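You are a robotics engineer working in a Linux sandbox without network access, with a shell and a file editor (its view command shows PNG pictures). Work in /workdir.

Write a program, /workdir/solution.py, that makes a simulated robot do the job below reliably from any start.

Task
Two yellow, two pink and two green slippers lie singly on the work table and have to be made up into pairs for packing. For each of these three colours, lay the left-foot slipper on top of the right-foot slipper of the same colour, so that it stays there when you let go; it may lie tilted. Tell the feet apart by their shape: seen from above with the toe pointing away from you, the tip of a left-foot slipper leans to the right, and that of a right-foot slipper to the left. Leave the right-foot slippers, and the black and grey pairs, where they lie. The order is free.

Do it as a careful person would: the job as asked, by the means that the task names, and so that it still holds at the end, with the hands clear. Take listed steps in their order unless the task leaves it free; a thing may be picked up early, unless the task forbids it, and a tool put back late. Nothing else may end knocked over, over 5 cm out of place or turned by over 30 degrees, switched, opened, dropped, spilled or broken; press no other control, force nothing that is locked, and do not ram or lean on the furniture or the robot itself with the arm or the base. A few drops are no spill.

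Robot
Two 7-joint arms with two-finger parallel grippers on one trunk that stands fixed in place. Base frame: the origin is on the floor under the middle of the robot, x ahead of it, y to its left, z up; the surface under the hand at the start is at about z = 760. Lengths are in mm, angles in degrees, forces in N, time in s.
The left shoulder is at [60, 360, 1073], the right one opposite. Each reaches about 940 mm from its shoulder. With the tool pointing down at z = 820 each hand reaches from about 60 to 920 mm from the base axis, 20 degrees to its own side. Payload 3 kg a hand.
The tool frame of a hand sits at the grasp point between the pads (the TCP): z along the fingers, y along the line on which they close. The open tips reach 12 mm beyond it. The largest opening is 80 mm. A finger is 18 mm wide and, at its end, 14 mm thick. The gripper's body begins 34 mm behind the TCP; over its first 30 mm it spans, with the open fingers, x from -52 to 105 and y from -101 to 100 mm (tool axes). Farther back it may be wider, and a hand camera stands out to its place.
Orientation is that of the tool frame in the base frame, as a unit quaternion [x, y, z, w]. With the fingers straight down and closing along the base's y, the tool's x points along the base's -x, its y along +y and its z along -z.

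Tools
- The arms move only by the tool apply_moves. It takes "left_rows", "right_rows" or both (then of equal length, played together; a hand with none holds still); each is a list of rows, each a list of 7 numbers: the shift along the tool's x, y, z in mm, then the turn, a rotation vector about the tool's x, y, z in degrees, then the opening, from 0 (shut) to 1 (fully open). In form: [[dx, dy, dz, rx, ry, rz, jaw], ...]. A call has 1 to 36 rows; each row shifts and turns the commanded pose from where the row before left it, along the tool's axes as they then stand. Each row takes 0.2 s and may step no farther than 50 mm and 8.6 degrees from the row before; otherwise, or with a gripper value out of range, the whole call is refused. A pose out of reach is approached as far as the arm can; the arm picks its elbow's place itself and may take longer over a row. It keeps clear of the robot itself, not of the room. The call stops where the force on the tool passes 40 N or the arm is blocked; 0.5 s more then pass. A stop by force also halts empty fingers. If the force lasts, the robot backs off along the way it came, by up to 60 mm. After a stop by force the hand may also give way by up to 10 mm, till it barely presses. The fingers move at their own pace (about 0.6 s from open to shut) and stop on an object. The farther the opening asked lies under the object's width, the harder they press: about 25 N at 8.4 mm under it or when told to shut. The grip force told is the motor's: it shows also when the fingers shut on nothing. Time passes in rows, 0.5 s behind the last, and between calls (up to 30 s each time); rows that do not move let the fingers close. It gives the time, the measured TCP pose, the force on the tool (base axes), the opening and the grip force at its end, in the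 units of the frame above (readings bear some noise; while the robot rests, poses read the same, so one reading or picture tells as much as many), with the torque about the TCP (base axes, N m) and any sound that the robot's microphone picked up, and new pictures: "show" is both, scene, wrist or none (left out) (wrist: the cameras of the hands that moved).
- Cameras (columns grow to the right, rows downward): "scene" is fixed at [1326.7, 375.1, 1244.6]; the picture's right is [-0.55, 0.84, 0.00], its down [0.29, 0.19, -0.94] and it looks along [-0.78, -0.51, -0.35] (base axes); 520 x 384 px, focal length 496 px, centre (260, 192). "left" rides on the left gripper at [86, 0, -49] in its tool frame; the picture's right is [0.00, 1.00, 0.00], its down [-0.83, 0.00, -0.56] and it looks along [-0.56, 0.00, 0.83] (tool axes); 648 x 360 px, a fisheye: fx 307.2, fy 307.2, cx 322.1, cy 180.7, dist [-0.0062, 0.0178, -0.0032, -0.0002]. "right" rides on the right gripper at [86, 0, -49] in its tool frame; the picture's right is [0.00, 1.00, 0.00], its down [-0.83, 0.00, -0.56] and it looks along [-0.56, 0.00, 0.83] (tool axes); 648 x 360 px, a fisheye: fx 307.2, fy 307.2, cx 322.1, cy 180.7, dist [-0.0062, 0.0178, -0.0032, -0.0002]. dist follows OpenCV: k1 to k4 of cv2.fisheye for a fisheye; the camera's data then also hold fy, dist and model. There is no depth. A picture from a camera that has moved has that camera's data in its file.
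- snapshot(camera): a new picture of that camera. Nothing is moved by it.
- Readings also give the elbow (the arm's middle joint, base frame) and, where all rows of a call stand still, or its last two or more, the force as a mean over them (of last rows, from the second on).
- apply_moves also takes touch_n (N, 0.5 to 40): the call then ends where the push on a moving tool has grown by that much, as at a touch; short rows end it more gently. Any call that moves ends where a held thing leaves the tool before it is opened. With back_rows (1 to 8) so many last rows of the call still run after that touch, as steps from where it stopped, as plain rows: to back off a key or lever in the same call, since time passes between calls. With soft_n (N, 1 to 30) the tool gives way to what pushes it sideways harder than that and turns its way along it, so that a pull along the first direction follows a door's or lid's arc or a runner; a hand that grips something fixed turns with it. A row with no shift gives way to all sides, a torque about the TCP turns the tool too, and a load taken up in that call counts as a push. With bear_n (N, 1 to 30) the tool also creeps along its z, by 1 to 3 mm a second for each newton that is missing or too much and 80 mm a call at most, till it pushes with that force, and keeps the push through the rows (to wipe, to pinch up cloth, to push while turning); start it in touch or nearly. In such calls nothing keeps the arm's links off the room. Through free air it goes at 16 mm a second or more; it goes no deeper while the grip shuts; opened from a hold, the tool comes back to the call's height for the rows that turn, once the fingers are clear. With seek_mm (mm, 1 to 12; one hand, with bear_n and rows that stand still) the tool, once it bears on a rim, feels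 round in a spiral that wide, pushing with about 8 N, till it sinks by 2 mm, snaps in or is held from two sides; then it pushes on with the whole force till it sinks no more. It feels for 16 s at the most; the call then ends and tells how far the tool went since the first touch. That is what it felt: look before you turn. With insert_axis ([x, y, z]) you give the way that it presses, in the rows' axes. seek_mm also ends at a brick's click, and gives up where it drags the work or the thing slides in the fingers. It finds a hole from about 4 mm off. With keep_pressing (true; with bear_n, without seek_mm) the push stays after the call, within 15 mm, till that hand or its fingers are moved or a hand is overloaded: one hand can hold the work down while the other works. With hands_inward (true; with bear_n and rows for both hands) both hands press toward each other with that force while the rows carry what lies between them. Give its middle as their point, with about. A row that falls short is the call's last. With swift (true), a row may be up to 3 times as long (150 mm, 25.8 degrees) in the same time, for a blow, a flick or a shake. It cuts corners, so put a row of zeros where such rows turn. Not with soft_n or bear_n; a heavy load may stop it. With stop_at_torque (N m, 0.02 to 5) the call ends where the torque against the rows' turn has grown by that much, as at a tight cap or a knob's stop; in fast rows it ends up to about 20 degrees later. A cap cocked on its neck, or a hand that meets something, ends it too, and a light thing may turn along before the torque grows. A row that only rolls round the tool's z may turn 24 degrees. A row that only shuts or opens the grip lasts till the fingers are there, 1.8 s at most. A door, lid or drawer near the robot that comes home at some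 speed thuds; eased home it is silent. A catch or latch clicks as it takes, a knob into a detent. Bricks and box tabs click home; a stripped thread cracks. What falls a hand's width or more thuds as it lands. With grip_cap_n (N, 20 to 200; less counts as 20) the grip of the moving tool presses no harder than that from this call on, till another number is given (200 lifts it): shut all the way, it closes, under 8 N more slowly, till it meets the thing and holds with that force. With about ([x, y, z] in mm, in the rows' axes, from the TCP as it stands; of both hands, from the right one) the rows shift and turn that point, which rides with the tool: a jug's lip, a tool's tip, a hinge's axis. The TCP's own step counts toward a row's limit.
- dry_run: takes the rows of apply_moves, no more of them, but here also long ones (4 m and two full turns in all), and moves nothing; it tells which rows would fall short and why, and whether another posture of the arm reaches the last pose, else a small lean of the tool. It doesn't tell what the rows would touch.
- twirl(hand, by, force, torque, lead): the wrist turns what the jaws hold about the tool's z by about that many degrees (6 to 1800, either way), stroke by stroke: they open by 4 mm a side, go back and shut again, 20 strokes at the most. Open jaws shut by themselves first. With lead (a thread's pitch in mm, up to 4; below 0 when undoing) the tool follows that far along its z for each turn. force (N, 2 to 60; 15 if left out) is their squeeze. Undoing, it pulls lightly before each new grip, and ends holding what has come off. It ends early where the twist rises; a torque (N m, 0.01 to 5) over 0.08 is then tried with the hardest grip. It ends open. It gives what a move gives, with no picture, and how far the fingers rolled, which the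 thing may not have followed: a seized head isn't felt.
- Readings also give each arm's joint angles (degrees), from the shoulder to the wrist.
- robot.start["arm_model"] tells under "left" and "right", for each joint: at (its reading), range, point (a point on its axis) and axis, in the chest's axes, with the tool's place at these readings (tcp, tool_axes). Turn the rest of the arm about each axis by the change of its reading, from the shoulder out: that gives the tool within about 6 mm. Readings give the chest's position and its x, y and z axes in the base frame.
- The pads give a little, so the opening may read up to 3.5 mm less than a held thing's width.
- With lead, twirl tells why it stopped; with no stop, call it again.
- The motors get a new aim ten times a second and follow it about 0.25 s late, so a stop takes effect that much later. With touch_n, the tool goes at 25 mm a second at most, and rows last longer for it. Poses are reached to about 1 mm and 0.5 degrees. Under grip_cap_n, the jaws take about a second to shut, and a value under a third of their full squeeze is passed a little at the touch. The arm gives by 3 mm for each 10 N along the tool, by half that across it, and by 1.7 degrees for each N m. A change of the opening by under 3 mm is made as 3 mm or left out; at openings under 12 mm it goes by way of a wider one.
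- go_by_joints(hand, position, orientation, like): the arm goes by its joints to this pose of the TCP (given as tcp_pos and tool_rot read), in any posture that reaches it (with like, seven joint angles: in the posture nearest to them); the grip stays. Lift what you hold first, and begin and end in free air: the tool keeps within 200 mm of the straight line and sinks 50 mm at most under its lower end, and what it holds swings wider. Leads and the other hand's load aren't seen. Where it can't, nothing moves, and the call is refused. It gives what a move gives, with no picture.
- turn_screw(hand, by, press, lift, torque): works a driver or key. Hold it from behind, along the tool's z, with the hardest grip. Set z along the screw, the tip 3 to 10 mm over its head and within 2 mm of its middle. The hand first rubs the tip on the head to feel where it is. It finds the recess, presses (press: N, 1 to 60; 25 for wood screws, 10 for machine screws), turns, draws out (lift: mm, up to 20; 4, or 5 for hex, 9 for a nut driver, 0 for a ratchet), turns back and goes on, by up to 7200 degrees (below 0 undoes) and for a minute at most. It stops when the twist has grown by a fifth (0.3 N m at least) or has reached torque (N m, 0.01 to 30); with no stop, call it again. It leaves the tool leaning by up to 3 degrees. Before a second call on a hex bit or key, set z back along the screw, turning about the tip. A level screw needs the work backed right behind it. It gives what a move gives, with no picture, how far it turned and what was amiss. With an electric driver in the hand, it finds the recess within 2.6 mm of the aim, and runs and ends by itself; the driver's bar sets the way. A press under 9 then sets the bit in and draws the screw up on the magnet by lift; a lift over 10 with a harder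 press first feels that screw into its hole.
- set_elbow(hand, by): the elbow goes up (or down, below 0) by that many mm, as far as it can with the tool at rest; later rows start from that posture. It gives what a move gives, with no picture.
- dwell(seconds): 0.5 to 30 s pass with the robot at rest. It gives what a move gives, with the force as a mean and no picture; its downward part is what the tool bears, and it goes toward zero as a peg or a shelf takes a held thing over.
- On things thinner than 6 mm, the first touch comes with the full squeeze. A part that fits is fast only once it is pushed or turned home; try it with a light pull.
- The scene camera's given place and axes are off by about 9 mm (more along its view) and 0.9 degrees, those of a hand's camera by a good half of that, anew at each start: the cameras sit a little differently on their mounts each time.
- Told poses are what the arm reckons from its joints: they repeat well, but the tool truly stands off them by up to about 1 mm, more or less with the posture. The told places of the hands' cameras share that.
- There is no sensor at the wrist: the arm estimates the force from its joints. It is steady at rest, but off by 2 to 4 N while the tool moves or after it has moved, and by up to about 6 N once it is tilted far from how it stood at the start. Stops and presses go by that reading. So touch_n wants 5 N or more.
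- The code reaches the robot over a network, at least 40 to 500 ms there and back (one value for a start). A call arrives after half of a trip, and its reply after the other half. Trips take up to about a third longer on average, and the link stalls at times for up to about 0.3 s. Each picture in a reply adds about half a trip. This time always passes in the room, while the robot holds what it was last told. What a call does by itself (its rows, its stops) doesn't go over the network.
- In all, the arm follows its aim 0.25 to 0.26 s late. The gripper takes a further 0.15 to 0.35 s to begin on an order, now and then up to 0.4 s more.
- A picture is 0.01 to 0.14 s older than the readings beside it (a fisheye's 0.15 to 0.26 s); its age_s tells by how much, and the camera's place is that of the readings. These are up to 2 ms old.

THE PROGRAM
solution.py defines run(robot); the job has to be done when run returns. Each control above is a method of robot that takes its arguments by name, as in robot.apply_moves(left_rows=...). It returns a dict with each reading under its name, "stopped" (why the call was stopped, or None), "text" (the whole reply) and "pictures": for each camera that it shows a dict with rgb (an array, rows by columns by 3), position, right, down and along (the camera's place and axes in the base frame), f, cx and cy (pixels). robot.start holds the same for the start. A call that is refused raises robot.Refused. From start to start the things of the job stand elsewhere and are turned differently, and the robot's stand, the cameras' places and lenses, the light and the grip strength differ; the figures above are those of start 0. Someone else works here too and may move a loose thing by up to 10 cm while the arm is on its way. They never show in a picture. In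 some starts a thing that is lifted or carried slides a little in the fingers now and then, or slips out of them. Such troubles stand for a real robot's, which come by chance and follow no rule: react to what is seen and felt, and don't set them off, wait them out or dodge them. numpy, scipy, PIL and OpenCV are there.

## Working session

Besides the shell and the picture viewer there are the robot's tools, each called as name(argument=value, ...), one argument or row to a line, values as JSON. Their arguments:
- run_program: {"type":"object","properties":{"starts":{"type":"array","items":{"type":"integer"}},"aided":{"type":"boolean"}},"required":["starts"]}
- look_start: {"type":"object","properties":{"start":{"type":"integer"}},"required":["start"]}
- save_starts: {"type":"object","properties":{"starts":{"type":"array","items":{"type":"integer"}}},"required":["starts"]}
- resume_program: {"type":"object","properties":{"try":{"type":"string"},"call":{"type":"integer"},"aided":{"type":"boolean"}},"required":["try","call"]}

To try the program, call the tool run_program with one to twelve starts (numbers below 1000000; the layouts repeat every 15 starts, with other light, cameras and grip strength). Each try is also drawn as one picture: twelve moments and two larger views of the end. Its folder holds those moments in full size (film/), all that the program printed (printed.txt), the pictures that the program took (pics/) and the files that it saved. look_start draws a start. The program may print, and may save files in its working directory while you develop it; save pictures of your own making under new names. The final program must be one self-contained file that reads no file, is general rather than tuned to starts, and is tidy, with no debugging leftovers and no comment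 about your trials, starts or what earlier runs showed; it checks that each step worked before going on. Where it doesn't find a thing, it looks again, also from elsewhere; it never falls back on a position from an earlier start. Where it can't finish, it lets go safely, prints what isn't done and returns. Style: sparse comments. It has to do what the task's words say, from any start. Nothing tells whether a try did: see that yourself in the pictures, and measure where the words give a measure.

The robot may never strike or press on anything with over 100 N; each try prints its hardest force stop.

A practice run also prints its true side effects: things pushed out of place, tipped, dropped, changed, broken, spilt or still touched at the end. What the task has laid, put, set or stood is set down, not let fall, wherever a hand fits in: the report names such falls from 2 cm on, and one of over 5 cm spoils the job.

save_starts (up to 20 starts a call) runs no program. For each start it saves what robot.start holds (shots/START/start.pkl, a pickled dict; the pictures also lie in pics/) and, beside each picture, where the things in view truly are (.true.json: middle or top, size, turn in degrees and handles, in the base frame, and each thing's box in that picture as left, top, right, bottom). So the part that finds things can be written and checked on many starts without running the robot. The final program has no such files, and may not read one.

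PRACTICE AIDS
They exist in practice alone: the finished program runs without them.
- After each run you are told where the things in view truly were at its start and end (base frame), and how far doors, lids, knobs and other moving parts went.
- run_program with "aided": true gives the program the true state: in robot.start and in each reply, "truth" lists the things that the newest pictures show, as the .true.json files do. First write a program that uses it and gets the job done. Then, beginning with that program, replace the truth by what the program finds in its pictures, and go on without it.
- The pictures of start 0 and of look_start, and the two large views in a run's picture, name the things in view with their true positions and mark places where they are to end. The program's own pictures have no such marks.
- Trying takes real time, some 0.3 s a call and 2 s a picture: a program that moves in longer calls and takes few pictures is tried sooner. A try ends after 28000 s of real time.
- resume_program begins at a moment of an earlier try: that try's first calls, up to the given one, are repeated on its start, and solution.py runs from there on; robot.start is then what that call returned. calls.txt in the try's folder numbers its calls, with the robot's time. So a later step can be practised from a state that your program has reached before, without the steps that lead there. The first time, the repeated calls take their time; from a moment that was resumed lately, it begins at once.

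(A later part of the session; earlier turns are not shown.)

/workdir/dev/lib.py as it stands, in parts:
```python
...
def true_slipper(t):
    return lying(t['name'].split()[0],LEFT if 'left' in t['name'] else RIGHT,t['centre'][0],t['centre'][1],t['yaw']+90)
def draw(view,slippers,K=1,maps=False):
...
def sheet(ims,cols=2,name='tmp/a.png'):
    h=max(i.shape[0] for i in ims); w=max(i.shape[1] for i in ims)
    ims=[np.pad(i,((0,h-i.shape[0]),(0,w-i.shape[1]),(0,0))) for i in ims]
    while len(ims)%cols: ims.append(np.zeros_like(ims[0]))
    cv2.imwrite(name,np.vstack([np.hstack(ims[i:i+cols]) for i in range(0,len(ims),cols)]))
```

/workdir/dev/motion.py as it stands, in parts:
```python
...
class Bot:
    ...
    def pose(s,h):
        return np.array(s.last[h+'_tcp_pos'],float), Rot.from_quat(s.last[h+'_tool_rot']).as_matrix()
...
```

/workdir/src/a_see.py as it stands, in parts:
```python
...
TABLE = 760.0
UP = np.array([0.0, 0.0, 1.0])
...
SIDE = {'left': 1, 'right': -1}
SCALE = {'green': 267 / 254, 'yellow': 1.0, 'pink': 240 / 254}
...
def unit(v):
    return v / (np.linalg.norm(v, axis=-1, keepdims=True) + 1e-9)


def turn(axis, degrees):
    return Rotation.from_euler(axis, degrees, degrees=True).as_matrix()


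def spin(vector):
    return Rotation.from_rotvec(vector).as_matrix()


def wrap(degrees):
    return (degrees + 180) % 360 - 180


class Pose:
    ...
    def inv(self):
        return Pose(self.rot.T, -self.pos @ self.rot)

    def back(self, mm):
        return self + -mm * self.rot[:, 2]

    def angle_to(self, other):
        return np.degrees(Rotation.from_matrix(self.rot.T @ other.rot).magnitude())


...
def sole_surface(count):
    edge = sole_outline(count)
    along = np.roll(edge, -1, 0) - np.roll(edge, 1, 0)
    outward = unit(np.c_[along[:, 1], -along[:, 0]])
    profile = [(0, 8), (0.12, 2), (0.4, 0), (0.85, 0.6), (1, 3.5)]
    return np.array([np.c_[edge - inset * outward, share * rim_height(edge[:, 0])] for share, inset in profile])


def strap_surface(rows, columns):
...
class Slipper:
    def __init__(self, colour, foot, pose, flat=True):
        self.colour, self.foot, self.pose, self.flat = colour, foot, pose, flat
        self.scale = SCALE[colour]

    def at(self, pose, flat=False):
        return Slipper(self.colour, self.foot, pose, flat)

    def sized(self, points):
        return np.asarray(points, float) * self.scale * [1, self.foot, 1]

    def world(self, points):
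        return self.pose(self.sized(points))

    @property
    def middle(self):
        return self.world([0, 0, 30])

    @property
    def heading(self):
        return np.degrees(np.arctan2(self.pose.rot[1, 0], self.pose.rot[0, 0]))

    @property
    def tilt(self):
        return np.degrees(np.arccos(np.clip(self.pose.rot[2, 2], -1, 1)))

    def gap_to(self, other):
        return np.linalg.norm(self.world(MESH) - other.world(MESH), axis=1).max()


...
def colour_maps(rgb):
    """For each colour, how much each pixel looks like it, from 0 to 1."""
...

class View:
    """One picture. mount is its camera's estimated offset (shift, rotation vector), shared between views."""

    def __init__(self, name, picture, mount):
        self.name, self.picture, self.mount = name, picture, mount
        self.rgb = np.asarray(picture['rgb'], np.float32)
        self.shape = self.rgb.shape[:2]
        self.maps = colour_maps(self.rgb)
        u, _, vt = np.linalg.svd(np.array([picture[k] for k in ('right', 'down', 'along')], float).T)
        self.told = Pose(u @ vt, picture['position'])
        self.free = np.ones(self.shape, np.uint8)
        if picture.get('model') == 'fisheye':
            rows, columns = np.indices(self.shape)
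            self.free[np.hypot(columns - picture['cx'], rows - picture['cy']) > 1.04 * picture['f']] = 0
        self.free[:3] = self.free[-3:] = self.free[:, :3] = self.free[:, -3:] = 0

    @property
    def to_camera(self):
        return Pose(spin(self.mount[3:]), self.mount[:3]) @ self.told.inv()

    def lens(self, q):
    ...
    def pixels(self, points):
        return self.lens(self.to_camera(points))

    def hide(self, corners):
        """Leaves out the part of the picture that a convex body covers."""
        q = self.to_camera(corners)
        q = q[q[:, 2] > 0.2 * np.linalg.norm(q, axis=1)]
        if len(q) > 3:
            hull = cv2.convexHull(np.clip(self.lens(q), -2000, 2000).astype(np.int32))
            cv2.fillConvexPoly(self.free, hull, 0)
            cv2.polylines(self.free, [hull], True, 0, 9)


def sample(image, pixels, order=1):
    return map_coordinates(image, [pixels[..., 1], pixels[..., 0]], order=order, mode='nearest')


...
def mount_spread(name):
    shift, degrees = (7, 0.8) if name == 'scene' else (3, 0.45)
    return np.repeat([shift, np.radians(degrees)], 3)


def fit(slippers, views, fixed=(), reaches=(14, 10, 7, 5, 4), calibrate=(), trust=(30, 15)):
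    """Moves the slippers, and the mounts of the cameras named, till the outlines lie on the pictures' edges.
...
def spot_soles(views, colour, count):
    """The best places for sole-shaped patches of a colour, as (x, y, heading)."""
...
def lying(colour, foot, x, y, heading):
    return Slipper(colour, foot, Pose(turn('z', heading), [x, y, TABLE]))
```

View /workdir/tmp/a.png

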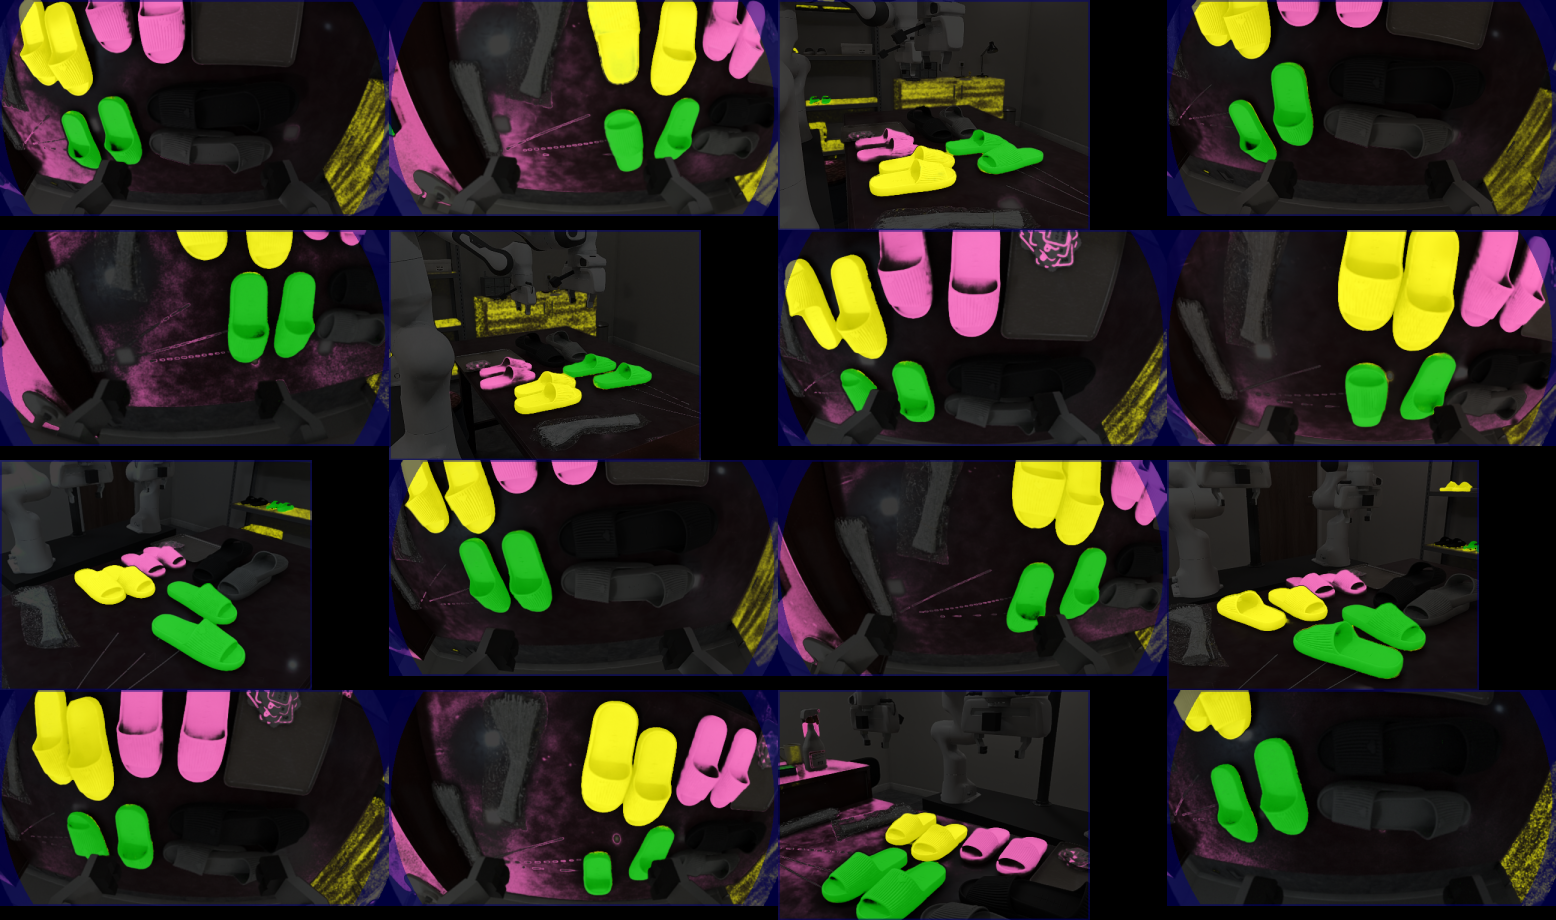

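```bash
cd /workdir; cat >> src/a_see.py <<'EOF'


def hand_boxes(opening):
    """The hand in its tool frame, as boxes (low corner, high corner): pads, fingers, body, camera, wrist."""
    half, boxes = opening / 2, []
    for inner, outer, width, z_low, z_high in [(0, 14, 9, -6, 12), (6, 22, 10, -20, -6), (3, 27, 10.5, -34, -20)]:
        boxes.append([(-width, half + inner, z_low), (width, half + outer, z_high)])
        boxes.append([(-width, -half - outer, z_low), (width, -half - inner, z_high)])
    boxes += [[(-19, -101, -60), (19, 101, -34)], [(-27, -103, -110), (27, 103, -60)],
              [(-52, -18, -82), (-20, 18, -42)], [(20, -8, -97), (80, 8, -62)], [(66, -20, -84), (105, 20, -44)],
              [(-58, -58, -260), (58, 58, -105)]]
    return np.array(boxes, float)


def box_corners(box):
    return np.array(list(itertools.product(*box.T)))


def tool_pose(state, hand):
    return Pose(Rotation.from_quat(state[hand + '_tool_rot']).as_matrix(), state[hand + '_tcp_pos'])


def make_view(name, picture, mount, state):
    view = View(name, picture, mount)
    for hand in SIDE:
        boxes = hand_boxes(state[hand + '_opening'])
        for box in boxes[:7] if hand == name else boxes:
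            view.hide(tool_pose(state, hand)(box_corners(box)))
    return view


def best_guess(guesses, views, fixed, reaches):
    """Fits each guess, a list of slippers, and gives the guesses with their scores, the best first."""
    scores = [np.mean(fit(guess, views, fixed, reaches)[0]) for guess in guesses]
    return sorted(zip(scores, guesses), key=lambda entry: -entry[0])


def reversed_foot(slipper):
    return Slipper(slipper.colour, -slipper.foot, slipper.pose)


def find_all(views):
    """Finds the slippers that lie singly on the table, calibrates the cameras and tells the feet apart."""
    above = [v for v in views if v.name != 'scene']
    found = [lying(colour, LEFT, *spot) for colour in SCALE for spot in spot_soles(above, colour, 2)]
    for reaches in ((14, 9, 6), (6, 4, 4)):
        for k, slipper in enumerate(found):
            guesses = [[lying(slipper.colour, foot, *slipper.pose.pos[:2], slipper.heading + half_turn)]
                       for foot in (LEFT, RIGHT) for half_turn in (0, 180)]
            ranked = best_guess(guesses, above, found[:k] + found[k + 1:], reaches)
            found[k] = ranked[0][1][0]
            found[k].dbg = [(round(a, 2), g[0].foot, round(g[0].heading)) for a, g in ranked]
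        fit(found, above, reaches=(9, 6, 4, 4), calibrate=SIDE)
    scene = [v for v in views if v.name == 'scene']
    fit(found, views, reaches=(40, 30, 20, 12, 8, 5, 4), calibrate=['scene', *SIDE], trust=(1, 0.5))
    return found
EOF
cat > dev/t2.py <<'EOF'
from lib import *
import glob
for run in sys.argv[1:]:
    S=pickle.load(open(run+'/shots.pkl','rb')); T={}
    for s in S:
        for t in s['truth'] or []:
            if t['name'].split()[0] in SCALE: T[t['name']]=t
    mounts={c:np.zeros(6) for c in ('scene','left','right')}
    t0=time.time()
    views=[make_view(s['cam'],s['pic'],mounts[s['cam']],s['state']) for s in S[1:]]
    found=find_all(views)
    print(run,round(time.time()-t0,1),{c:np.r_[m[:3],np.degrees(m[3:])] for c,m in mounts.items()})
    q=fit(found,views,reaches=(4,))
    for s,a,n in zip(found,*q):
        t=min((true_slipper(t) for t in T.values() if t['name'].startswith(s.colour)),key=lambda t:np.linalg.norm(t.middle-s.middle))
        print('  ',s.colour,s.foot,'OK' if t.foot==s.foot else 'WRONG',s.pose.pos-t.pose.pos,round(wrap(s.heading-t.heading),1),round(a,2),n,[(float(a),b,c) for a,b,c in s.dbg])
sheet([draw(v,found) for v in views[2:]+views[:1]],2)
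EOF
python3 dev/t2.py runs/008_start{2,3,7,9}
```

```text
runs/008_start2 6.6 {'scene': array([ -6.06,   2.86, -10.21,  -0.04,   0.8 ,   0.22]), 'left': array([-2.53,  0.24,  0.53, -0.17,  0.05,  0.45]), 'right': array([ 1.72, -0.12,  5.87,  0.33,  0.54, -0.22])}
   green -1 OK [-1.02 -1.18 -0.19] -0.0 0.82 1199.0 [(0.82, -1, -2), (0.65, 1, -1), (0.21, 1, 179), (0.17, -1, 178)]
   green 1 OK [-0.96 -0.45 -0.52] 0.4 0.82 1196.0 [(0.8, 1, -2), (0.63, -1, -3), (0.21, -1, 176), (0.21, 1, 178)]
   yellow -1 OK [-0.14  0.2   0.39] -0.6 0.85 844.0 [(0.84, -1, 174), (0.65, 1, 175), (0.25, 1, -5), (0.22, -1, -7)]
   yellow 1 OK [-0.99 -0.1   0.05] 0.6 0.84 827.0 [(0.82, 1, 1), (0.58, -1, 0), (0.25, -1, 179), (0.23, 1, -180)]
   pink 1 OK [-1.21 -0.05 -0.09] 0.4 0.71 716.0 [(0.68, 1, -2), (0.45, -1, -3), (0.18, -1, 178), (0.16, 1, 178)]
   pink -1 OK [-1.15 -1.22  0.1 ] 0.1 0.64 631.0 [(0.61, -1, -2), (0.44, 1, -1), (0.27, 1, 179), (0.23, -1, 179)]
runs/008_start3 6.7 {'scene': array([  0.01,  10.39, -18.  ,  -0.36,   0.04,  -0.29]), 'left': array([-5.34, -7.55, -4.48,  0.24,  0.34,  0.5 ]), 'right': array([ 1.42, -1.59,  7.88, -0.03, -0.42,  0.32])}
   green -1 OK [1.31 0.69 0.12] -0.6 0.84 1058.0 [(0.81, -1, -163), (0.56, 1, -162), (0.28, 1, 18), (0.23, -1, 17)]
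   green 1 OK [ 0.31  0.14 -0.52] -0.2 0.81 1106.0 [(0.77, 1, -1), (0.63, -1, -2), (0.23, -1, 177), (0.21, 1, 179)]
   yellow 1 OK [ 0.58  0.13 -0.01] -0.2 0.79 1014.0 [(0.77, 1, 2), (0.55, -1, 1), (0.25, -1, -179), (0.21, 1, -178)]
   yellow -1 OK [1.53 0.09 0.32] -0.0 0.8 855.0 [(0.75, -1, -169), (0.64, 1, -168), (0.27, 1, 13), (0.21, -1, 11)]
   pink 1 OK [ 0.43 -0.42 -0.07] -0.2 0.72 841.0 [(0.67, 1, -2), (0.49, -1, -3), (0.19, -1, 177), (0.17, 1, 178)]
   pink -1 OK [ 0.01 -0.57 -0.04] -0.1 0.71 698.0 [(0.65, -1, 1), (0.47, 1, 2), (0.24, 1, -179), (0.21, -1, -180)]
runs/008_start7 6.5 {'scene': array([ 5.08,  2.02, -7.97,  0.4 , -0.81,  0.27]), 'left': array([-2.24, -0.94, 16.54, -0.11, -0.07, -0.26]), 'right': array([ 0.88, -0.59,  1.96,  0.37, -0.01,  0.22])}
   green -1 OK [0.59 1.1  0.13] 0.2 0.84 991.0 [(0.76, -1, -156), (0.62, 1, -154), (0.31, 1, 26), (0.27, -1, 26)]
   green 1 OK [ 1.49 -0.03 -0.46] -0.2 0.84 1097.0 [(0.81, 1, -169), (0.59, -1, -171), (0.28, -1, 9), (0.27, 1, 9)]
   yellow 1 OK [-0.01  0.79 -0.07] 0.1 0.75 735.0 [(0.74, 1, 9), (0.41, -1, 9), (0.28, -1, -172), (0.25, 1, -170)]
   yellow -1 OK [-0.37 -0.67  0.13] -0.1 0.8 720.0 [(0.77, -1, 5), (0.53, 1, 5), (0.27, 1, -174), (0.24, -1, -176)]
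   pink 1 OK [-0.97  0.07 -0.33] 0.8 0.76 591.0 [(0.75, 1, 7), (0.52, -1, 6), (0.27, -1, -176), (0.23, 1, -175)]
   pink -1 OK [-0.67 -0.87 -0.08] -0.1 0.79 632.0 [(0.76, -1, 6), (0.56, 1, 7), (0.26, 1, -173), (0.25, -1, -174)]
runs/008_start9 6.5 {'scene': array([-2.71, -6.95, 14.79,  0.25, -0.55,  0.21]), 'left': array([-1.47, -2.39,  4.05, -0.04,  0.3 , -0.04]), 'right': array([ 4.7 , -0.74,  8.24,  0.22, -0.74,  0.74])}
   green 1 OK [ 0.41  0.3  -0.44] 0.5 0.87 1121.0 [(0.87, 1, -4), (0.68, -1, -5), (0.24, -1, 175), (0.24, 1, 177)]
   green -1 OK [ 0.28 -0.77  0.18] -0.1 0.86 893.0 [(0.85, -1, 5), (0.71, 1, 6), (0.26, 1, -173), (0.23, -1, -176)]
   yellow -1 OK [-0.31 -1.33  0.28] -0.1 0.83 694.0 [(0.83, -1, -6), (0.58, 1, -5), (0.34, 1, 176), (0.3, -1, 175)]
   yellow 1 OK [0.18 0.09 0.2 ] 0.4 0.86 818.0 [(0.87, 1, -2), (0.52, -1, -2), (0.34, -1, 177), (0.3, 1, 179)]
   pink 1 OK [-1.03  0.1  -0.08] 0.7 0.74 786.0 [(0.75, 1, -4), (0.51, -1, -5), (0.27, -1, 174), (0.23, 1, 176)]
   pink -1 OK [-0.16 -1.15  0.14] 0.1 0.75 742.0 [(0.75, -1, -5), (0.55, 1, -4), (0.29, 1, 176), (0.26, -1, 174)]
```

```bash
cd /workdir; cat > dev/t3.py <<'EOF'
from lib import *
ims=[]
for run,c,m in [('008_start7','left',[-2.24,-0.94,16.54,-0.11,-0.07,-0.26]),('008_start3','left',[-5.34,-7.55,-4.48,0.24,0.34,0.5]),('008_start9','right',[4.7,-0.74,8.24,0.22,-0.74,0.74])]:
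    S=pickle.load(open('runs/'+run+'/shots.pkl','rb')); s=[s for s in S if s['cam']==c][-1]
    m=np.array(m); m[3:]=np.radians(m[3:])
    im=cv2.resize(s['pic']['rgb'][:,:,::-1],None,fx=2,fy=2,interpolation=cv2.INTER_CUBIC)
    for mm,col in ((np.zeros(6),(255,100,0)),(m,(0,0,255))):
        v=View(c,s['pic'],mm)
        for b in hand_boxes(80)[:2]:
            px=v.pixels(tool_pose(s['state'],c)(box_corners(b)))
            cv2.polylines(im,[cv2.convexHull(np.round(px*2+.5).astype(np.int32))],True,col,1)
    ims.append(im[460:,200:1100])
sheet(ims,1)
EOF
python3 dev/t3.py
```

```text
(no output)
```

View /workdir/tmp/a.png

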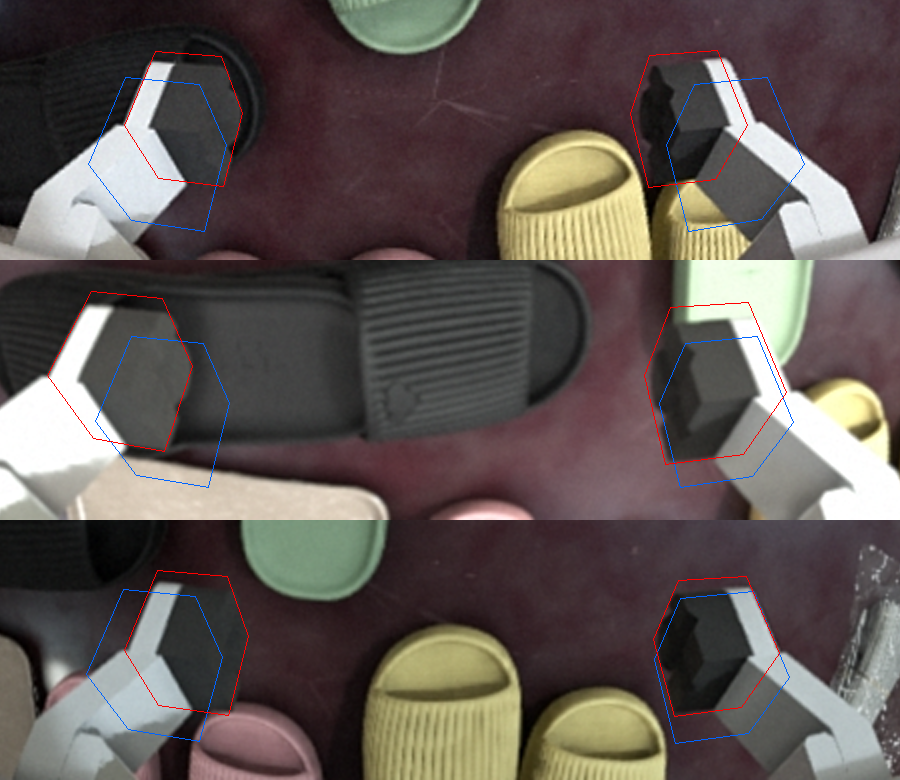

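```bash
cd /workdir; cat > dev/t4.py <<'EOF'
from lib import *
st=strap_surface(40,121)
n=unit(np.cross(np.gradient(st,axis=1),np.gradient(st,axis=0)))
n*=np.sign(n[20,60,2])
inner=st-5*n; mid=st-2.5*n
sole=sole_surface(240); e=sole[-1]
bed=np.concatenate([np.c_[e[:,0]*(0.95),e[:,1]*f*0.88,np.full(len(e),23.5)] for f in np.linspace(0,1,12)])
cloud=np.concatenate([st.reshape(-1,3),inner.reshape(-1,3),sole.reshape(-1,3),bed])
cloud=cloud[np.abs(cloud[:,0]-10)<70]
def dist(boxes,P):
    d=np.maximum(boxes[:,None,0]-P,P-boxes[:,None,1])
    return (np.linalg.norm(np.maximum(d,0),axis=-1)+np.minimum(d.max(-1),0)).min(1)
wall=mid[:14].reshape(-1,3)
area=np.linalg.norm(np.cross(np.gradient(st,axis=1),np.gradient(st,axis=0)),axis=-1)[:14].reshape(-1)
for k in (240/254,267/254):
  for side in (1,):
    for al in (0,10,20,30,40,50):
      for roll in (0,8,16):
        R=turn('x',side*roll)@turn('y',-al)@np.diag([1.,-1,-1]); best=None
        for gu in np.arange(-6,20,1.5):
          for gw in np.arange(34,58,1.5):
            w=wall[wall[:,1]*side>0]*k; ar=area[wall[:,1]*side>0]*k*k
            q=(w-[gu,side*44*k,gw])@R; m=(np.abs(q[:,0])<9)&(q[:,2]>-6)&(q[:,2]<12)&(np.abs(q[:,1])<12)
            if m.sum()<3 or (best and ar[m].sum()<best[0]): continue
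            p=np.array([gu,side*44*k,gw])+R[:,1]*np.median(q[m,1])
            P=(cloud*k-p)@R; B=hand_boxes(22); d=dist(B[:7],P)
            if d.min()<2: continue
            best=(ar[m].sum(),p/k,d,np.ptp(q[m,1]),w[m].mean(0)/k)
        if best: print(round(k,2),al,roll,round(best[0]),best[1],best[2].round(0),round(best[3],1),best[4].round())
EOF
python3 dev/t4.py
```

```text
0.94 0 0 95 [-4.76 44.01 42.33] [ 5.  8.  4. 16.  3. 19.  2.] 3.1 [ 2. 44. 37.]
0.94 0 8 34 [-4.76 41.95 49.98] [ 5.  8.  4. 17.  3. 20.  3.] 1.0 [ 3. 43. 42.]
0.94 0 16 8 [-4.76 38.84 56.73] [ 6.  9.  4. 18.  3. 21.  3.] 0.1 [ 4. 42. 46.]
0.94 10 0 214 [ 0.   44.12 40.75] [ 3.  7.  3. 16.  2. 19.  3.] 3.8 [ 4. 44. 37.]
0.94 10 8 147 [ 0.   42.39 46.87] [ 5.  8.  3. 16.  2. 19.  2.] 3.2 [ 6. 43. 43.]
0.94 10 16 89 [ 0.   39.53 53.75] [ 4.  8.  3. 17.  3. 20.  2.] 2.7 [ 7. 41. 49.]
0.94 20 0 272 [ 3.17 44.07 40.75] [ 2.  7.  3. 16.  3. 19.  6.] 4.5 [ 7. 44. 38.]
0.94 20 8 254 [ 3.17 42.98 43.78] [ 2.  8.  4. 16.  3. 18.  2.] 3.0 [ 7. 43. 40.]
0.94 20 16 189 [ 3.17 40.38 50.82] [ 5.  8.  4. 16.  3. 19.  2.] 2.8 [ 8. 41. 47.]
0.94 30 0 323 [ 6.35 43.77 42.33] [ 3.  7.  3. 16.  4. 20.  9.] 5.8 [ 9. 43. 40.]
0.94 30 8 317 [ 7.94 42.65 45.32] [ 2.  8.  3. 16.  3. 19.  5.] 4.1 [11. 43. 43.]
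0.94 30 16 302 [ 7.94 41.28 47.9 ] [ 2.  8.  4. 15.  3. 18.  3.] 2.8 [11. 42. 45.]
0.94 40 0 359 [ 9.53 43.63 42.33] [ 3.  6.  3. 15.  5. 19. 12.] 6.3 [12. 43. 41.]
0.94 40 8 354 [12.7  42.45 45.29] [ 2.  7.  2. 15.  2. 17.  7.] 5.5 [15. 42. 43.]
0.94 40 16 351 [12.7  41.18 47.88] [ 2.  8.  4. 15.  2. 17.  5.] 3.4 [15. 41. 46.]
0.94 50 0 370 [12.7  43.44 42.33] [ 2.  6.  3. 14.  6. 17. 14.] 7.1 [16. 43. 41.]
0.94 50 8 369 [15.88 41.54 46.75] [ 2.  7.  3. 14.  3. 16. 10.] 7.2 [19. 41. 45.]
0.94 50 16 368 [14.29 38.81 51.96] [ 2.  7.  4. 14.  4. 18.  7.] 6.3 [17. 39. 50.]
1.05 0 0 85 [-2.85 43.39 46.61] [ 4.  7.  3. 17.  3. 20.  3.] 3.8 [ 3. 43. 41.]
1.05 0 8 29 [-2.85 41.08 53.34] [ 4.  8.  3. 18.  3. 21.  3.] 1.3 [ 4. 42. 45.]
1.05 10 0 178 [ 0.   43.63 43.76] [ 4.  7.  3. 17.  3. 20.  3.] 4.9 [ 5. 43. 40.]
1.05 10 8 111 [ 0.   41.44 50.54] [ 3.  7.  3. 17.  4. 20.  3.] 4.0 [ 6. 42. 46.]
1.05 10 16 30 [-4.28 40.4  51.29] [ 8.  8.  9. 17.  8. 20.  2.] 0.2 [ 4. 43. 44.]
1.05 20 0 304 [ 4.28 44.02 40.91] [ 4.  7.  3. 16.  2. 19.  2.] 4.9 [ 7. 44. 38.]
1.05 20 8 246 [ 2.85 42.99 43.62] [ 4.  8.  5. 16.  4. 18.  2.] 2.9 [ 6. 43. 41.]
1.05 20 16 176 [ 0.   42.2  44.67] [ 2.  8. 10. 15.  8. 17.  2.] 1.9 [ 5. 43. 41.]
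1.05 30 0 338 [ 7.13 44.25 39.48] [ 2.  7.  4. 15.  3. 18.  6.] 4.4 [ 9. 44. 38.]
1.05 30 8 335 [ 8.56 43.05 43.63] [ 3.  7.  4. 15.  2. 17.  3.] 3.6 [11. 43. 41.]
1.05 30 16 309 [ 8.56 40.59 49.92] [ 4.  8.  3. 15.  2. 18.  2.] 3.6 [11. 41. 47.]
1.05 40 0 364 [11.42 44.04 40.91] [ 3.  6.  3. 15.  3. 17.  8.] 5.8 [14. 44. 39.]
1.05 40 8 356 [11.42 41.54 47.7 ] [ 2.  7.  3. 14.  3. 18.  8.] 6.6 [14. 42. 46.]
1.05 40 16 358 [12.84 40.87 48.57] [ 4.  8.  4. 14.  2. 16.  4.] 3.7 [15. 41. 47.]
1.05 50 0 367 [ 9.99 43.05 43.76] [ 2.  6.  4. 14.  8. 18. 15.] 7.2 [13. 43. 42.]
1.05 50 8 372 [14.27 41.3  47.66] [ 2.  6.  3. 14.  4. 16. 10.] 6.8 [17. 41. 46.]
1.05 50 16 370 [14.27 38.72 52.23] [ 2.  7.  4. 13.  4. 17.  7.] 6.3 [17. 39. 51.]
```

```bash
cd /workdir; python3 - <<'EOF'
s=open('src/a_see.py').read()
s=s[:s.index('def hand_boxes')]
s=s.replace('''    shift, degrees = (7, 0.8) if name == 'scene' else (3, 0.45)
    return np.repeat([shift, np.radians(degrees)], 3)''','''    return np.r_[4, 4, 8, np.radians([0.5] * 3)] * (1.8 if name == 'scene' else 1)''')
old=s[s.index('class View:'):s.index('    @property\n    def to_camera')]
s=s.replace(old,'''class View:
    """One picture. mount is its camera's estimated offset (shift, rotation vector), shared between views."""

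    def __init__(self, name, picture, mount, hand_parts=()):
        self.name, self.picture, self.mount, self.hand_parts = name, picture, mount, hand_parts
        self.rgb = np.asarray(picture['rgb'], np.float32)
        self.shape = self.rgb.shape[:2]
        self.maps = colour_maps(self.rgb)
        u, _, vt = np.linalg.svd(np.array([picture[k] for k in ('right', 'down', 'along')], float).T)
        self.told = Pose(u @ vt, picture['position'])
        self.mark_free()

''')
old=s[s.index('    def hide(self'):s.index('def sample(')]
s=s.replace(old,'''    def mark_free(self):
        """Marks the pixels that neither the picture's border nor a hand spoils."""
        self.free = np.pad(np.ones(np.array(self.shape) - 6, np.uint8), 3)
        if self.picture.get('model') == 'fisheye':
            rows, columns = np.indices(self.shape)
            self.free[np.hypot(columns - self.picture['cx'], rows - self.picture['cy']) > 330] = 0
        for corners in self.hand_parts:
            q = self.to_camera(corners)
            q = q[unit(q)[:, 2] > 0.2]
            if len(q) > 3:
                hull = cv2.convexHull(np.clip(self.lens(q), -2000, 2000).astype(np.int32))
                cv2.fillConvexPoly(self.free, hull, 0)
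                cv2.polylines(self.free, [hull], True, 0, 9)


''')
s+='''def best_guess(guesses, views, fixed, reaches, **options):
    """Fits each guessed slipper on its own; gives the best one's score and that slipper."""
    scores = [fit([guess], views, fixed, reaches, **options)[0][0] for guess in guesses]
    return max(scores), guesses[int(np.argmax(scores))]


def settle_kind(slipper, views, fixed, reaches=(7, 4, 4)):
    """Tries a lying slipper as either foot and either way round."""
    return best_guess([lying(slipper.colour, foot, *slipper.pose.pos[:2], slipper.heading + half_turn)
                       for foot in (LEFT, RIGHT) for half_turn in (0, 180)], views, fixed, reaches)


def find_lying(views, colours, fixed=()):
    """Finds the slippers of these colours that lie flat and singly on the table."""
    found = [lying(colour, LEFT, *spot) for colour in colours for spot in spot_soles(views, colour, 2)]
    for k, slipper in enumerate(found):
        found[k] = settle_kind(slipper, views, [*fixed, *found[:k], *found[k + 1:]], (14, 9, 6, 4))[1]
    return found


def calibrate(slippers, views):
    hand_views = [v for v in views if v.name in SIDE]
    fit(slippers, hand_views, reaches=(9, 6, 4, 4), calibrate=SIDE)
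    for view in views:
        view.mark_free()
    fit(slippers, views, reaches=(40, 30, 20, 12, 8, 5, 4), calibrate=['scene', *SIDE], trust=(1, 0.5))
'''
open('src/a_see.py','w').write(s)
EOF
cat > src/b_move.py <<'EOF'


# The hands

FLIP = np.diag([1.0, -1.0, -1.0])  # fingers down, camera on the side of +x
CAMERA_AT = np.array([86.0, 0.0, -49.0])
CAMERA_DIP = 56  # how steeply the camera looks down when the fingers point down
PINCH_OPENING, RELEASE_OPENING = 22, 26


def hand_boxes(opening):
    """The hand in its tool frame, as boxes (low corner, high corner): fingers, body, camera and wrist."""
    half, boxes = opening / 2, []
    for inner, outer, width, z_low, z_high in [(0, 14, 9, -6, 12), (6, 22, 10, -20, -6), (3, 27, 10.5, -34, -20)]:
        boxes.append([(-width, half + inner, z_low), (width, half + outer, z_high)])
        boxes.append([(-width, -half - outer, z_low), (width, -half - inner, z_high)])
    boxes += [[(-19, -101, -60), (19, 101, -34)], [(-27, -103, -110), (27, 103, -60)],
              [(-52, -18, -82), (-20, 18, -42)], [(20, -8, -97), (80, 8, -62)], [(66, -20, -84), (105, 20, -44)],
              [(-58, -58, -260), (58, 58, -105)]]
    return np.array(boxes, float)


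def box_corners(boxes):
    return np.array([list(itertools.product(*box.T)) for box in boxes])


def shoulder(hand):
    return np.array([60.0, 360.0 * SIDE[hand], 1073.0])


def wrist(hand, pose):
    """Where the forearm ends if the wrist's offset points to the shoulder."""
    axis, behind = pose.rot[:, 2], pose.back(207).pos
    inward = shoulder(hand) - behind
    return behind + 88 * unit(inward - (inward @ axis) * axis)


def stretch(hand, pose):
    return np.linalg.norm(wrist(hand, pose) - shoulder(hand))


def swing_and_twist(hand, rot):
    """Splits a tool's orientation into its lean from the vertical and its turn, the latter within the wrist's range."""
    swing = unit(np.cross(-UP, rot[:, 2])) * np.arccos(np.clip(-rot[2, 2], -1, 1))
    x = spin(-swing) @ rot[:, 0]
    middle = 180 - 70 * SIDE[hand]
    return swing, middle + wrap(np.degrees(np.arctan2(x[1], x[0])) - middle)


def reachable(hand, pose, limit=708):
    out = pose.pos - shoulder(hand)
    twist = swing_and_twist(hand, pose.rot)[1] - np.degrees(np.arctan2(out[1], out[0]))
    return 215 < stretch(hand, pose) < limit and abs(twist - 180 + 45 * SIDE[hand]) < 160


def camera_pose(place, heading, dip):
    """The tool pose whose camera is at a place and looks along a heading, down by dip (past 90: back again)."""
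    rot = turn('z', heading + 180) @ turn('y', CAMERA_DIP - dip) @ FLIP
    return Pose(rot, place - rot @ CAMERA_AT)


def rest_pose(hand):
    return camera_pose(np.array([430.0, 480.0 * SIDE[hand], 1150.0]), -80 * SIDE[hand], 51)


class Setback(Exception):
    pass


class Rig:
    def __init__(self, robot):
        self.robot, self.state = robot, dict(robot.start)
        self.mounts = {name: np.zeros(6) for name in ('scene', *SIDE)}
        self.opening = {hand: 80.0 for hand in SIDE}

    def call(self, tool, **arguments):
        try:
            reply = getattr(self.robot, tool)(**arguments)
        except self.robot.Refused as refusal:
            raise Setback(f'{tool} was refused: {refusal}')
        self.state.update(reply)
        return reply

    def tool(self, hand):
        return Pose(Rotation.from_quat(self.state[hand + '_tool_rot']).as_matrix(), self.state[hand + '_tcp_pos'])

    def view(self, name, picture):
        parts = [self.tool(hand)(corners) for hand in SIDE for corners in
                 box_corners(hand_boxes(self.state[hand + '_opening'])[:7 if hand == name else None])]
        return View(name, picture, self.mounts[name], parts)

    def look(self, *names):
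        self.call('dwell', seconds=0.5)
        return [self.view(name, self.call('snapshot', camera=name)['pictures'][name]) for name in names]

    def rows(self, hand, goals, step, degrees):
        rows, last = [], self.tool(hand)
        for goal in goals:
            start = last
            (swing, twist), (end_swing, end_twist) = (swing_and_twist(hand, p.rot) for p in (start, goal))
            angle = np.hypot(np.degrees(np.linalg.norm(end_swing - swing)), end_twist - twist)
            count = int(max(np.linalg.norm(goal.pos - start.pos) / step, angle / degrees)) + 1
            for share in np.arange(1, count + 1) / count:
                rot = spin(swing + share * (end_swing - swing)) @ turn('z', twist + share * (end_twist - twist))
                pose = Pose(rot @ FLIP, start.pos + share * (goal.pos - start.pos))
                change, last = last.inv() @ pose, pose
                rows.append([*change.pos, *Rotation.from_matrix(change.rot).as_rotvec(degrees=True),
                             self.opening[hand] / 80])
        return np.array(rows).tolist()

    def move(self, hand, *goals, step=40, degrees=7.5, **options):
        """Moves through the goals; gives why it stopped early, or None."""
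        rows = self.rows(hand, goals, step, degrees)
        for first in range(0, len(rows), 36):
            stopped = self.call('apply_moves', **{hand + '_rows': rows[first:first + 36]}, **options)['stopped']
            if stopped:
                return stopped
        return None

    def go(self, hand, *goals, **options):
        """Like move, but the last goal has to be reached."""
        stopped = self.move(hand, *goals, **options)
        tool = self.tool(hand)
        if np.linalg.norm(tool.pos - goals[-1].pos) > 4 or tool.angle_to(goals[-1]) > 3:
            raise Setback(stopped or f'the {hand} hand fell short of its goal')

    def fly(self, hand, goal, height=TABLE + 260):
        """Goes to a pose by way of the free air above the things on the table."""
        tool = self.tool(hand)
        if np.linalg.norm(tool.pos - goal.pos) > 4 or tool.angle_to(goal) > 3:
            self.go(hand, *(pose + UP * max(height - pose.pos[2], 0) for pose in (tool, goal)), goal)

    def set_jaws(self, hand, opening):
        self.opening[hand] = opening
        self.call('apply_moves', **{hand + '_rows': [[0, 0, 0, 0, 0, 0, opening / 80]]})
        self.call('dwell', seconds=0.5)

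    def holds(self, hand):
        return self.opening[hand] == 0 and self.state[hand + '_opening'] > 1.5


# Planning

def solid_points():
    sole = sole_surface(110)
    faces = [np.c_[ring[:, :2] * [1, share], ring[:, 2] - sink] for ring, sink in ((sole[0], 0), (sole[-1], 5))
             for share in (0.15, 0.45, 0.75)]
    return np.concatenate([sole.reshape(-1, 3), strap_surface(14, 41).reshape(-1, 3), *faces])


SOLID = solid_points()
APEX = np.array([12.0, -3.0, 76.0])  # the strap's highest point
# By the tool's lean toward the toe: x, y and z of the pinch on the strap's wall, and the tool's roll.
PINCHES = {10: (0.0, 43.5, 43.0, 2), 20: (3.0, 43.0, 43.5, 6), 30: (7.5, 43.0, 44.0, 8),
           40: (10.5, 42.5, 45.0, 10), 50: (12.0, 42.0, 46.0, 10)}


def pinch_pose(slipper, wall, lean):
    """The tool's pose in a slipper's frame for pinching a side wall from the strap's rear opening."""
    x, y, z, roll = PINCHES[lean]
    return Pose(turn('x', wall * roll) @ turn('y', -lean) @ FLIP, np.array([x, wall * y, z]) * slipper.scale)


def stacked_pose(left, right, way, slope=19.5, behind=22, aside=0):
    """The left slipper resting on its mate's strap and heel; way is 1 for toe over toe, -1 for heel over toe."""
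    rot = right.pose.rot @ turn('y', -slope) @ turn('z', 90 - 90 * way)
    return Pose(rot, right.world(APEX + [0, -aside, 0]) - rot @ left.sized([7 + way * behind, -1, 0]))


def cloud(slippers):
    return np.concatenate([s.world(SOLID) for s in slippers] + [np.zeros((1, 3))])


def clearance(hand, pose, opening, points):
    """The least distance from the hand to the points and the table; below 0 if they overlap."""
    boxes = hand_boxes(opening)
    room = min(pose(box_corners(boxes))[..., 2].min() - TABLE,
               np.linalg.norm(points - wrist(hand, pose), axis=1).min() - 75)
    local = pose.inv()(points)
    local = local[((local > [-80, -125, -280]) & (local < [125, 125, 32])).all(1)]
    if len(local):
        out = np.maximum(boxes[:, None, 0] - local, local - boxes[:, None, 1])
        room = min(room, (np.linalg.norm(np.maximum(out, 0), axis=-1) + np.minimum(out.max(-1), 0)).min())
    return room


class Plan:
    """One pick and place: way is that of stacked_pose, or 0 for setting the slipper on the table at spot."""

    def __init__(self, hand, wall, lean, way, spot=None):
        self.hand, self.wall, self.lean, self.way, self.spot = hand, wall, lean, way, spot
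        self.cost = np.inf

    def pinch(self, left):
        return pinch_pose(left, self.wall, self.lean)

    def goal(self, left, right):
        return stacked_pose(left, right, self.way) if self.way else self.spot

    def rate(self, left, right, others):
        hand = self.hand
        pick, place = left.pose @ self.pinch(left), self.goal(left, right) @ self.pinch(left)
        poses = [pick, pick.back(40), pick + UP * 130, place + UP * 60, place, place.back(50)]
        if not all(reachable(hand, pose) and pose.rot[2, 2] < -0.35 for pose in poses):
            return self
        around = cloud([right, *others])
        room = min(clearance(hand, pose, opening, around) for pose, opening in
                   ((pick, PINCH_OPENING), (pick.back(20), PINCH_OPENING), (pick.back(45), PINCH_OPENING),
                    (place, RELEASE_OPENING), (place.back(40), RELEASE_OPENING)))
        if room < -2:
            return self
        spans = [stretch(hand, pose) for pose in poses]
        twists = [swing_and_twist(hand, pose.rot)[1] for pose in (pick, place)]
        self.room = room
        self.cost = (max(12 - room, 0) + {10: 12, 20: 3, 30: 0, 40: 0.5, 50: 3}[self.lean]
                     + abs(twists[1] - twists[0]) / 40 + max(max(spans) - 670, 0) / 12 + max(330 - min(spans), 0) / 20
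                     + max(-SIDE[hand] * place.pos[1], 0) / 60)
        return self


def best_plan(left, right, others, ways=(1, -1), spot=None, barred=()):
    plans = [Plan(*choice, spot).rate(left, right, others)
             for choice in itertools.product(SIDE, (1, -1), PINCHES, ways) if choice[:3] not in barred]
    return min(plans, key=lambda plan: plan.cost)


def distance_to_line(point, start, end):
    share = np.clip((point - start) @ (end - start) / ((end - start) @ (end - start)), 0, 1)
    return np.linalg.norm(point - start - share * (end - start))


def watch_pose(hand, target, worker, work_places):
    """A pose from which the idle hand's camera sees the target from the side, clear of the working arm."""
    best, least = rest_pose(hand), np.inf
    for angle, distance, dip in itertools.product(range(20, 130, 10), range(380, 700, 40), (36, 46)):
        heading = -angle * SIDE[hand]
        pose = camera_pose(target - distance * turn('z', heading) @ turn('y', dip)[:, 0], heading, dip)
        apart = min(distance_to_line(pose.pos[:2], shoulder(worker)[:2], place[:2]) for place in work_places)
        cost = distance + 3 * abs(angle - 90) + 4 * (dip - 36)
        if (cost < least and apart > 270 and abs(pose.pos[1]) < 450 and pose.pos[0] > 330
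                and reachable(hand, pose, 685) and stretch(hand, pose) > 290):
            best, least = pose, cost
    return best


def overhead_pose(hand, target, rot):
    """A pose turned like rot from which the camera sees all of a slipper at target."""
    twist = swing_and_twist(hand, rot)[1]
    for dip, height in itertools.product((90, 100, 78, 66, 112), (270, 230)):
        pose = camera_pose(target - height * turn('z', twist + 180) @ turn('y', dip)[:, 0], twist + 180, dip)
        if reachable(hand, pose, 700):
            return pose
    raise Setback('no view from above is in reach')
EOF
cat > dev/t5.py <<'EOF'
import sys; sys.path.insert(0,'dev')
from lib import *
exec(open('src/b_move.py').read())
for s in range(15):
    T={}
    for c in ['scene','left','right']:
        for t in json.load(open(f'shots/{s}/pics/000_{c}.true.json'))['things']:
            if t['name'].split()[0] in SCALE: T[t['name']]=true_slipper(t)
    out=f'{s:2d} '
    t0=time.time()
    for c in SCALE:
        L,R=T[c+' left-foot slipper'],T[c+' right-foot slipper']; oth=[x for x in T.values() if x.colour!=c]
        p=best_plan(L,R,oth)
        if p.cost==np.inf:
            spot=L.pose@Pose(turn('z',180),[0,0,0]); p=best_plan(L,R,oth,(0,),spot); out+=f'[turn {p.hand} {p.wall} {p.lean} {p.cost:.0f}] '; L.pose=spot; p=best_plan(L,R,oth)
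        pick=L.pose@p.pinch(L); place=p.goal(L,R)@p.pinch(L); o='left' if p.hand=='right' else 'right'
        w=watch_pose(o,(L.middle+R.middle)/2+UP*60,p.hand,[pick.pos,place.pos]); overhead_pose(p.hand,L.middle,pick.rot)
        out+=f'{c[0]}: {p.hand[0]} w{p.wall:+d} a{p.lean} way{p.way:+d} c{p.cost:.0f} room{p.room:.0f} d{stretch(p.hand,pick):.0f}/{stretch(p.hand,place):.0f} {w.pos.round().astype(int)} | '
        L.pose=p.goal(L,R)
    print(out,round(time.time()-t0,1))
EOF
python3 dev/t5.py
```

```text
 0 g: r w-1 a30 way+1 c0 room28 d645/566 [ 749  253 1152] | y: l w+1 a30 way+1 c15 room-1 d492/505 [ 493 -421 1104] | p: r w+1 a30 way+1 c3 room11 d534/379 [ 552  449 1173] |  0.4
 1 g: r w-1 a30 way+1 c0 room18 d664/548 [ 774  307 1129] | y: r w+1 a30 way-1 c2 room14 d415/297 [ 460  277 1198] | p: r w-1 a30 way+1 c1 room13 d517/373 [ 420  442 1126] |  0.4
 2 g: r w+1 a30 way+1 c0 room28 d576/457 [ 702  275 1199] | y: l w+1 a30 way-1 c4 room14 d482/607 [ 446 -391 1109] | p: r w+1 a30 way+1 c2 room23 d465/323 [ 494  397 1173] |  0.4
 3 g: r w+1 a30 way-1 c0 room28 d594/626 [ 695  212 1199] | y: r w+1 a30 way-1 c3 room26 d320/283 [ 458  142 1198] | p: l w+1 a30 way+1 c2 room22 d311/345 [ 389 -303 1126] |  0.3
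 4 g: r w-1 a30 way-1 c0 room13 d606/659 [ 760  251 1129] | y: l w+1 a30 way+1 c14 room-0 d424/431 [ 429 -383 1104] | p: r w-1 a30 way+1 c1 room12 d524/381 [ 398  443 1126] |  0.3
 5 g: r w+1 a30 way+1 c0 room28 d656/591 [ 720  310 1199] | y: l w+1 a30 way+1 c3 room14 d459/512 [ 549 -412 1104] | p: r w-1 a30 way+1 c0 room12 d529/386 [ 439  425 1126] |  0.4
 6 g: r w+1 a30 way-1 c0 room28 d562/592 [ 734  186 1199] | y: l w+1 a30 way+1 c17 room-0 d530/551 [ 446 -391 1109] | p: l w+1 a30 way+1 c3 room23 d307/342 [ 394 -309 1126] |  0.3
 7 [turn left 1 10 inf] g: r w-1 a50 way-1 c6 room15 d700/702 [ 765  374 1152] | y: l w+1 a30 way+1 c13 room1 d413/433 [ 517 -329 1104] | p: r w-1 a30 way+1 c2 room12 d542/398 [ 550  442 1126] |  0.3
 8 g: r w+1 a30 way+1 c0 room28 d618/452 [ 661  227 1176] | y: l w+1 a30 way+1 c16 room-0 d487/517 [ 543 -440 1104] | p: r w+1 a30 way+1 c2 room23 d459/317 [ 366  445 1196] |  0.4
 9 g: r w-1 a30 way+1 c0 room28 d591/603 [ 716   95 1152] | y: l w+1 a30 way+1 c17 room-0 d571/585 [ 446 -391 1109] | p: l w+1 a30 way+1 c1 room23 d354/381 [ 450 -321 1126] |  0.3
10 g: r w+1 a30 way+1 c0 room28 d658/580 [ 709  359 1199] | y: r w+1 a30 way-1 c0 room14 d384/344 [ 489  238 1198] | p: r w-1 a30 way+1 c0 room12 d488/344 [ 411  409 1126] |  0.4
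11 g: r w+1 a30 way-1 c0 room28 d586/668 [ 720  161 1199] | y: l w+1 a30 way+1 c17 room-0 d560/577 [ 446 -391 1109] | p: l w+1 a30 way+1 c1 room23 d339/370 [ 425 -326 1126] |  0.3
12 g: l w+1 a30 way+1 c0 room28 d596/609 [ 776 -291 1129] | y: l w+1 a30 way+1 c3 room14 d452/541 [ 503 -421 1127] | p: r w-1 a30 way+1 c1 room12 d525/381 [ 367  448 1126] |  0.4
13 g: r w-1 a30 way+1 c0 room18 d671/540 [ 750  235 1129] | y: l w+1 a30 way+1 c2 room14 d476/452 [ 473 -400 1104] | p: r w-1 a30 way+1 c1 room12 d565/421 [ 482  441 1126] |  0.4
14 g: r w-1 a50 way-1 c12 room6 d627/702 [ 780  242 1129] | y: l w+1 a30 way+1 c15 room0 d526/555 [ 558 -446 1104] | p: r w+1 a30 way+1 c1 room23 d495/357 [ 503  426 1173] |  0.4
```

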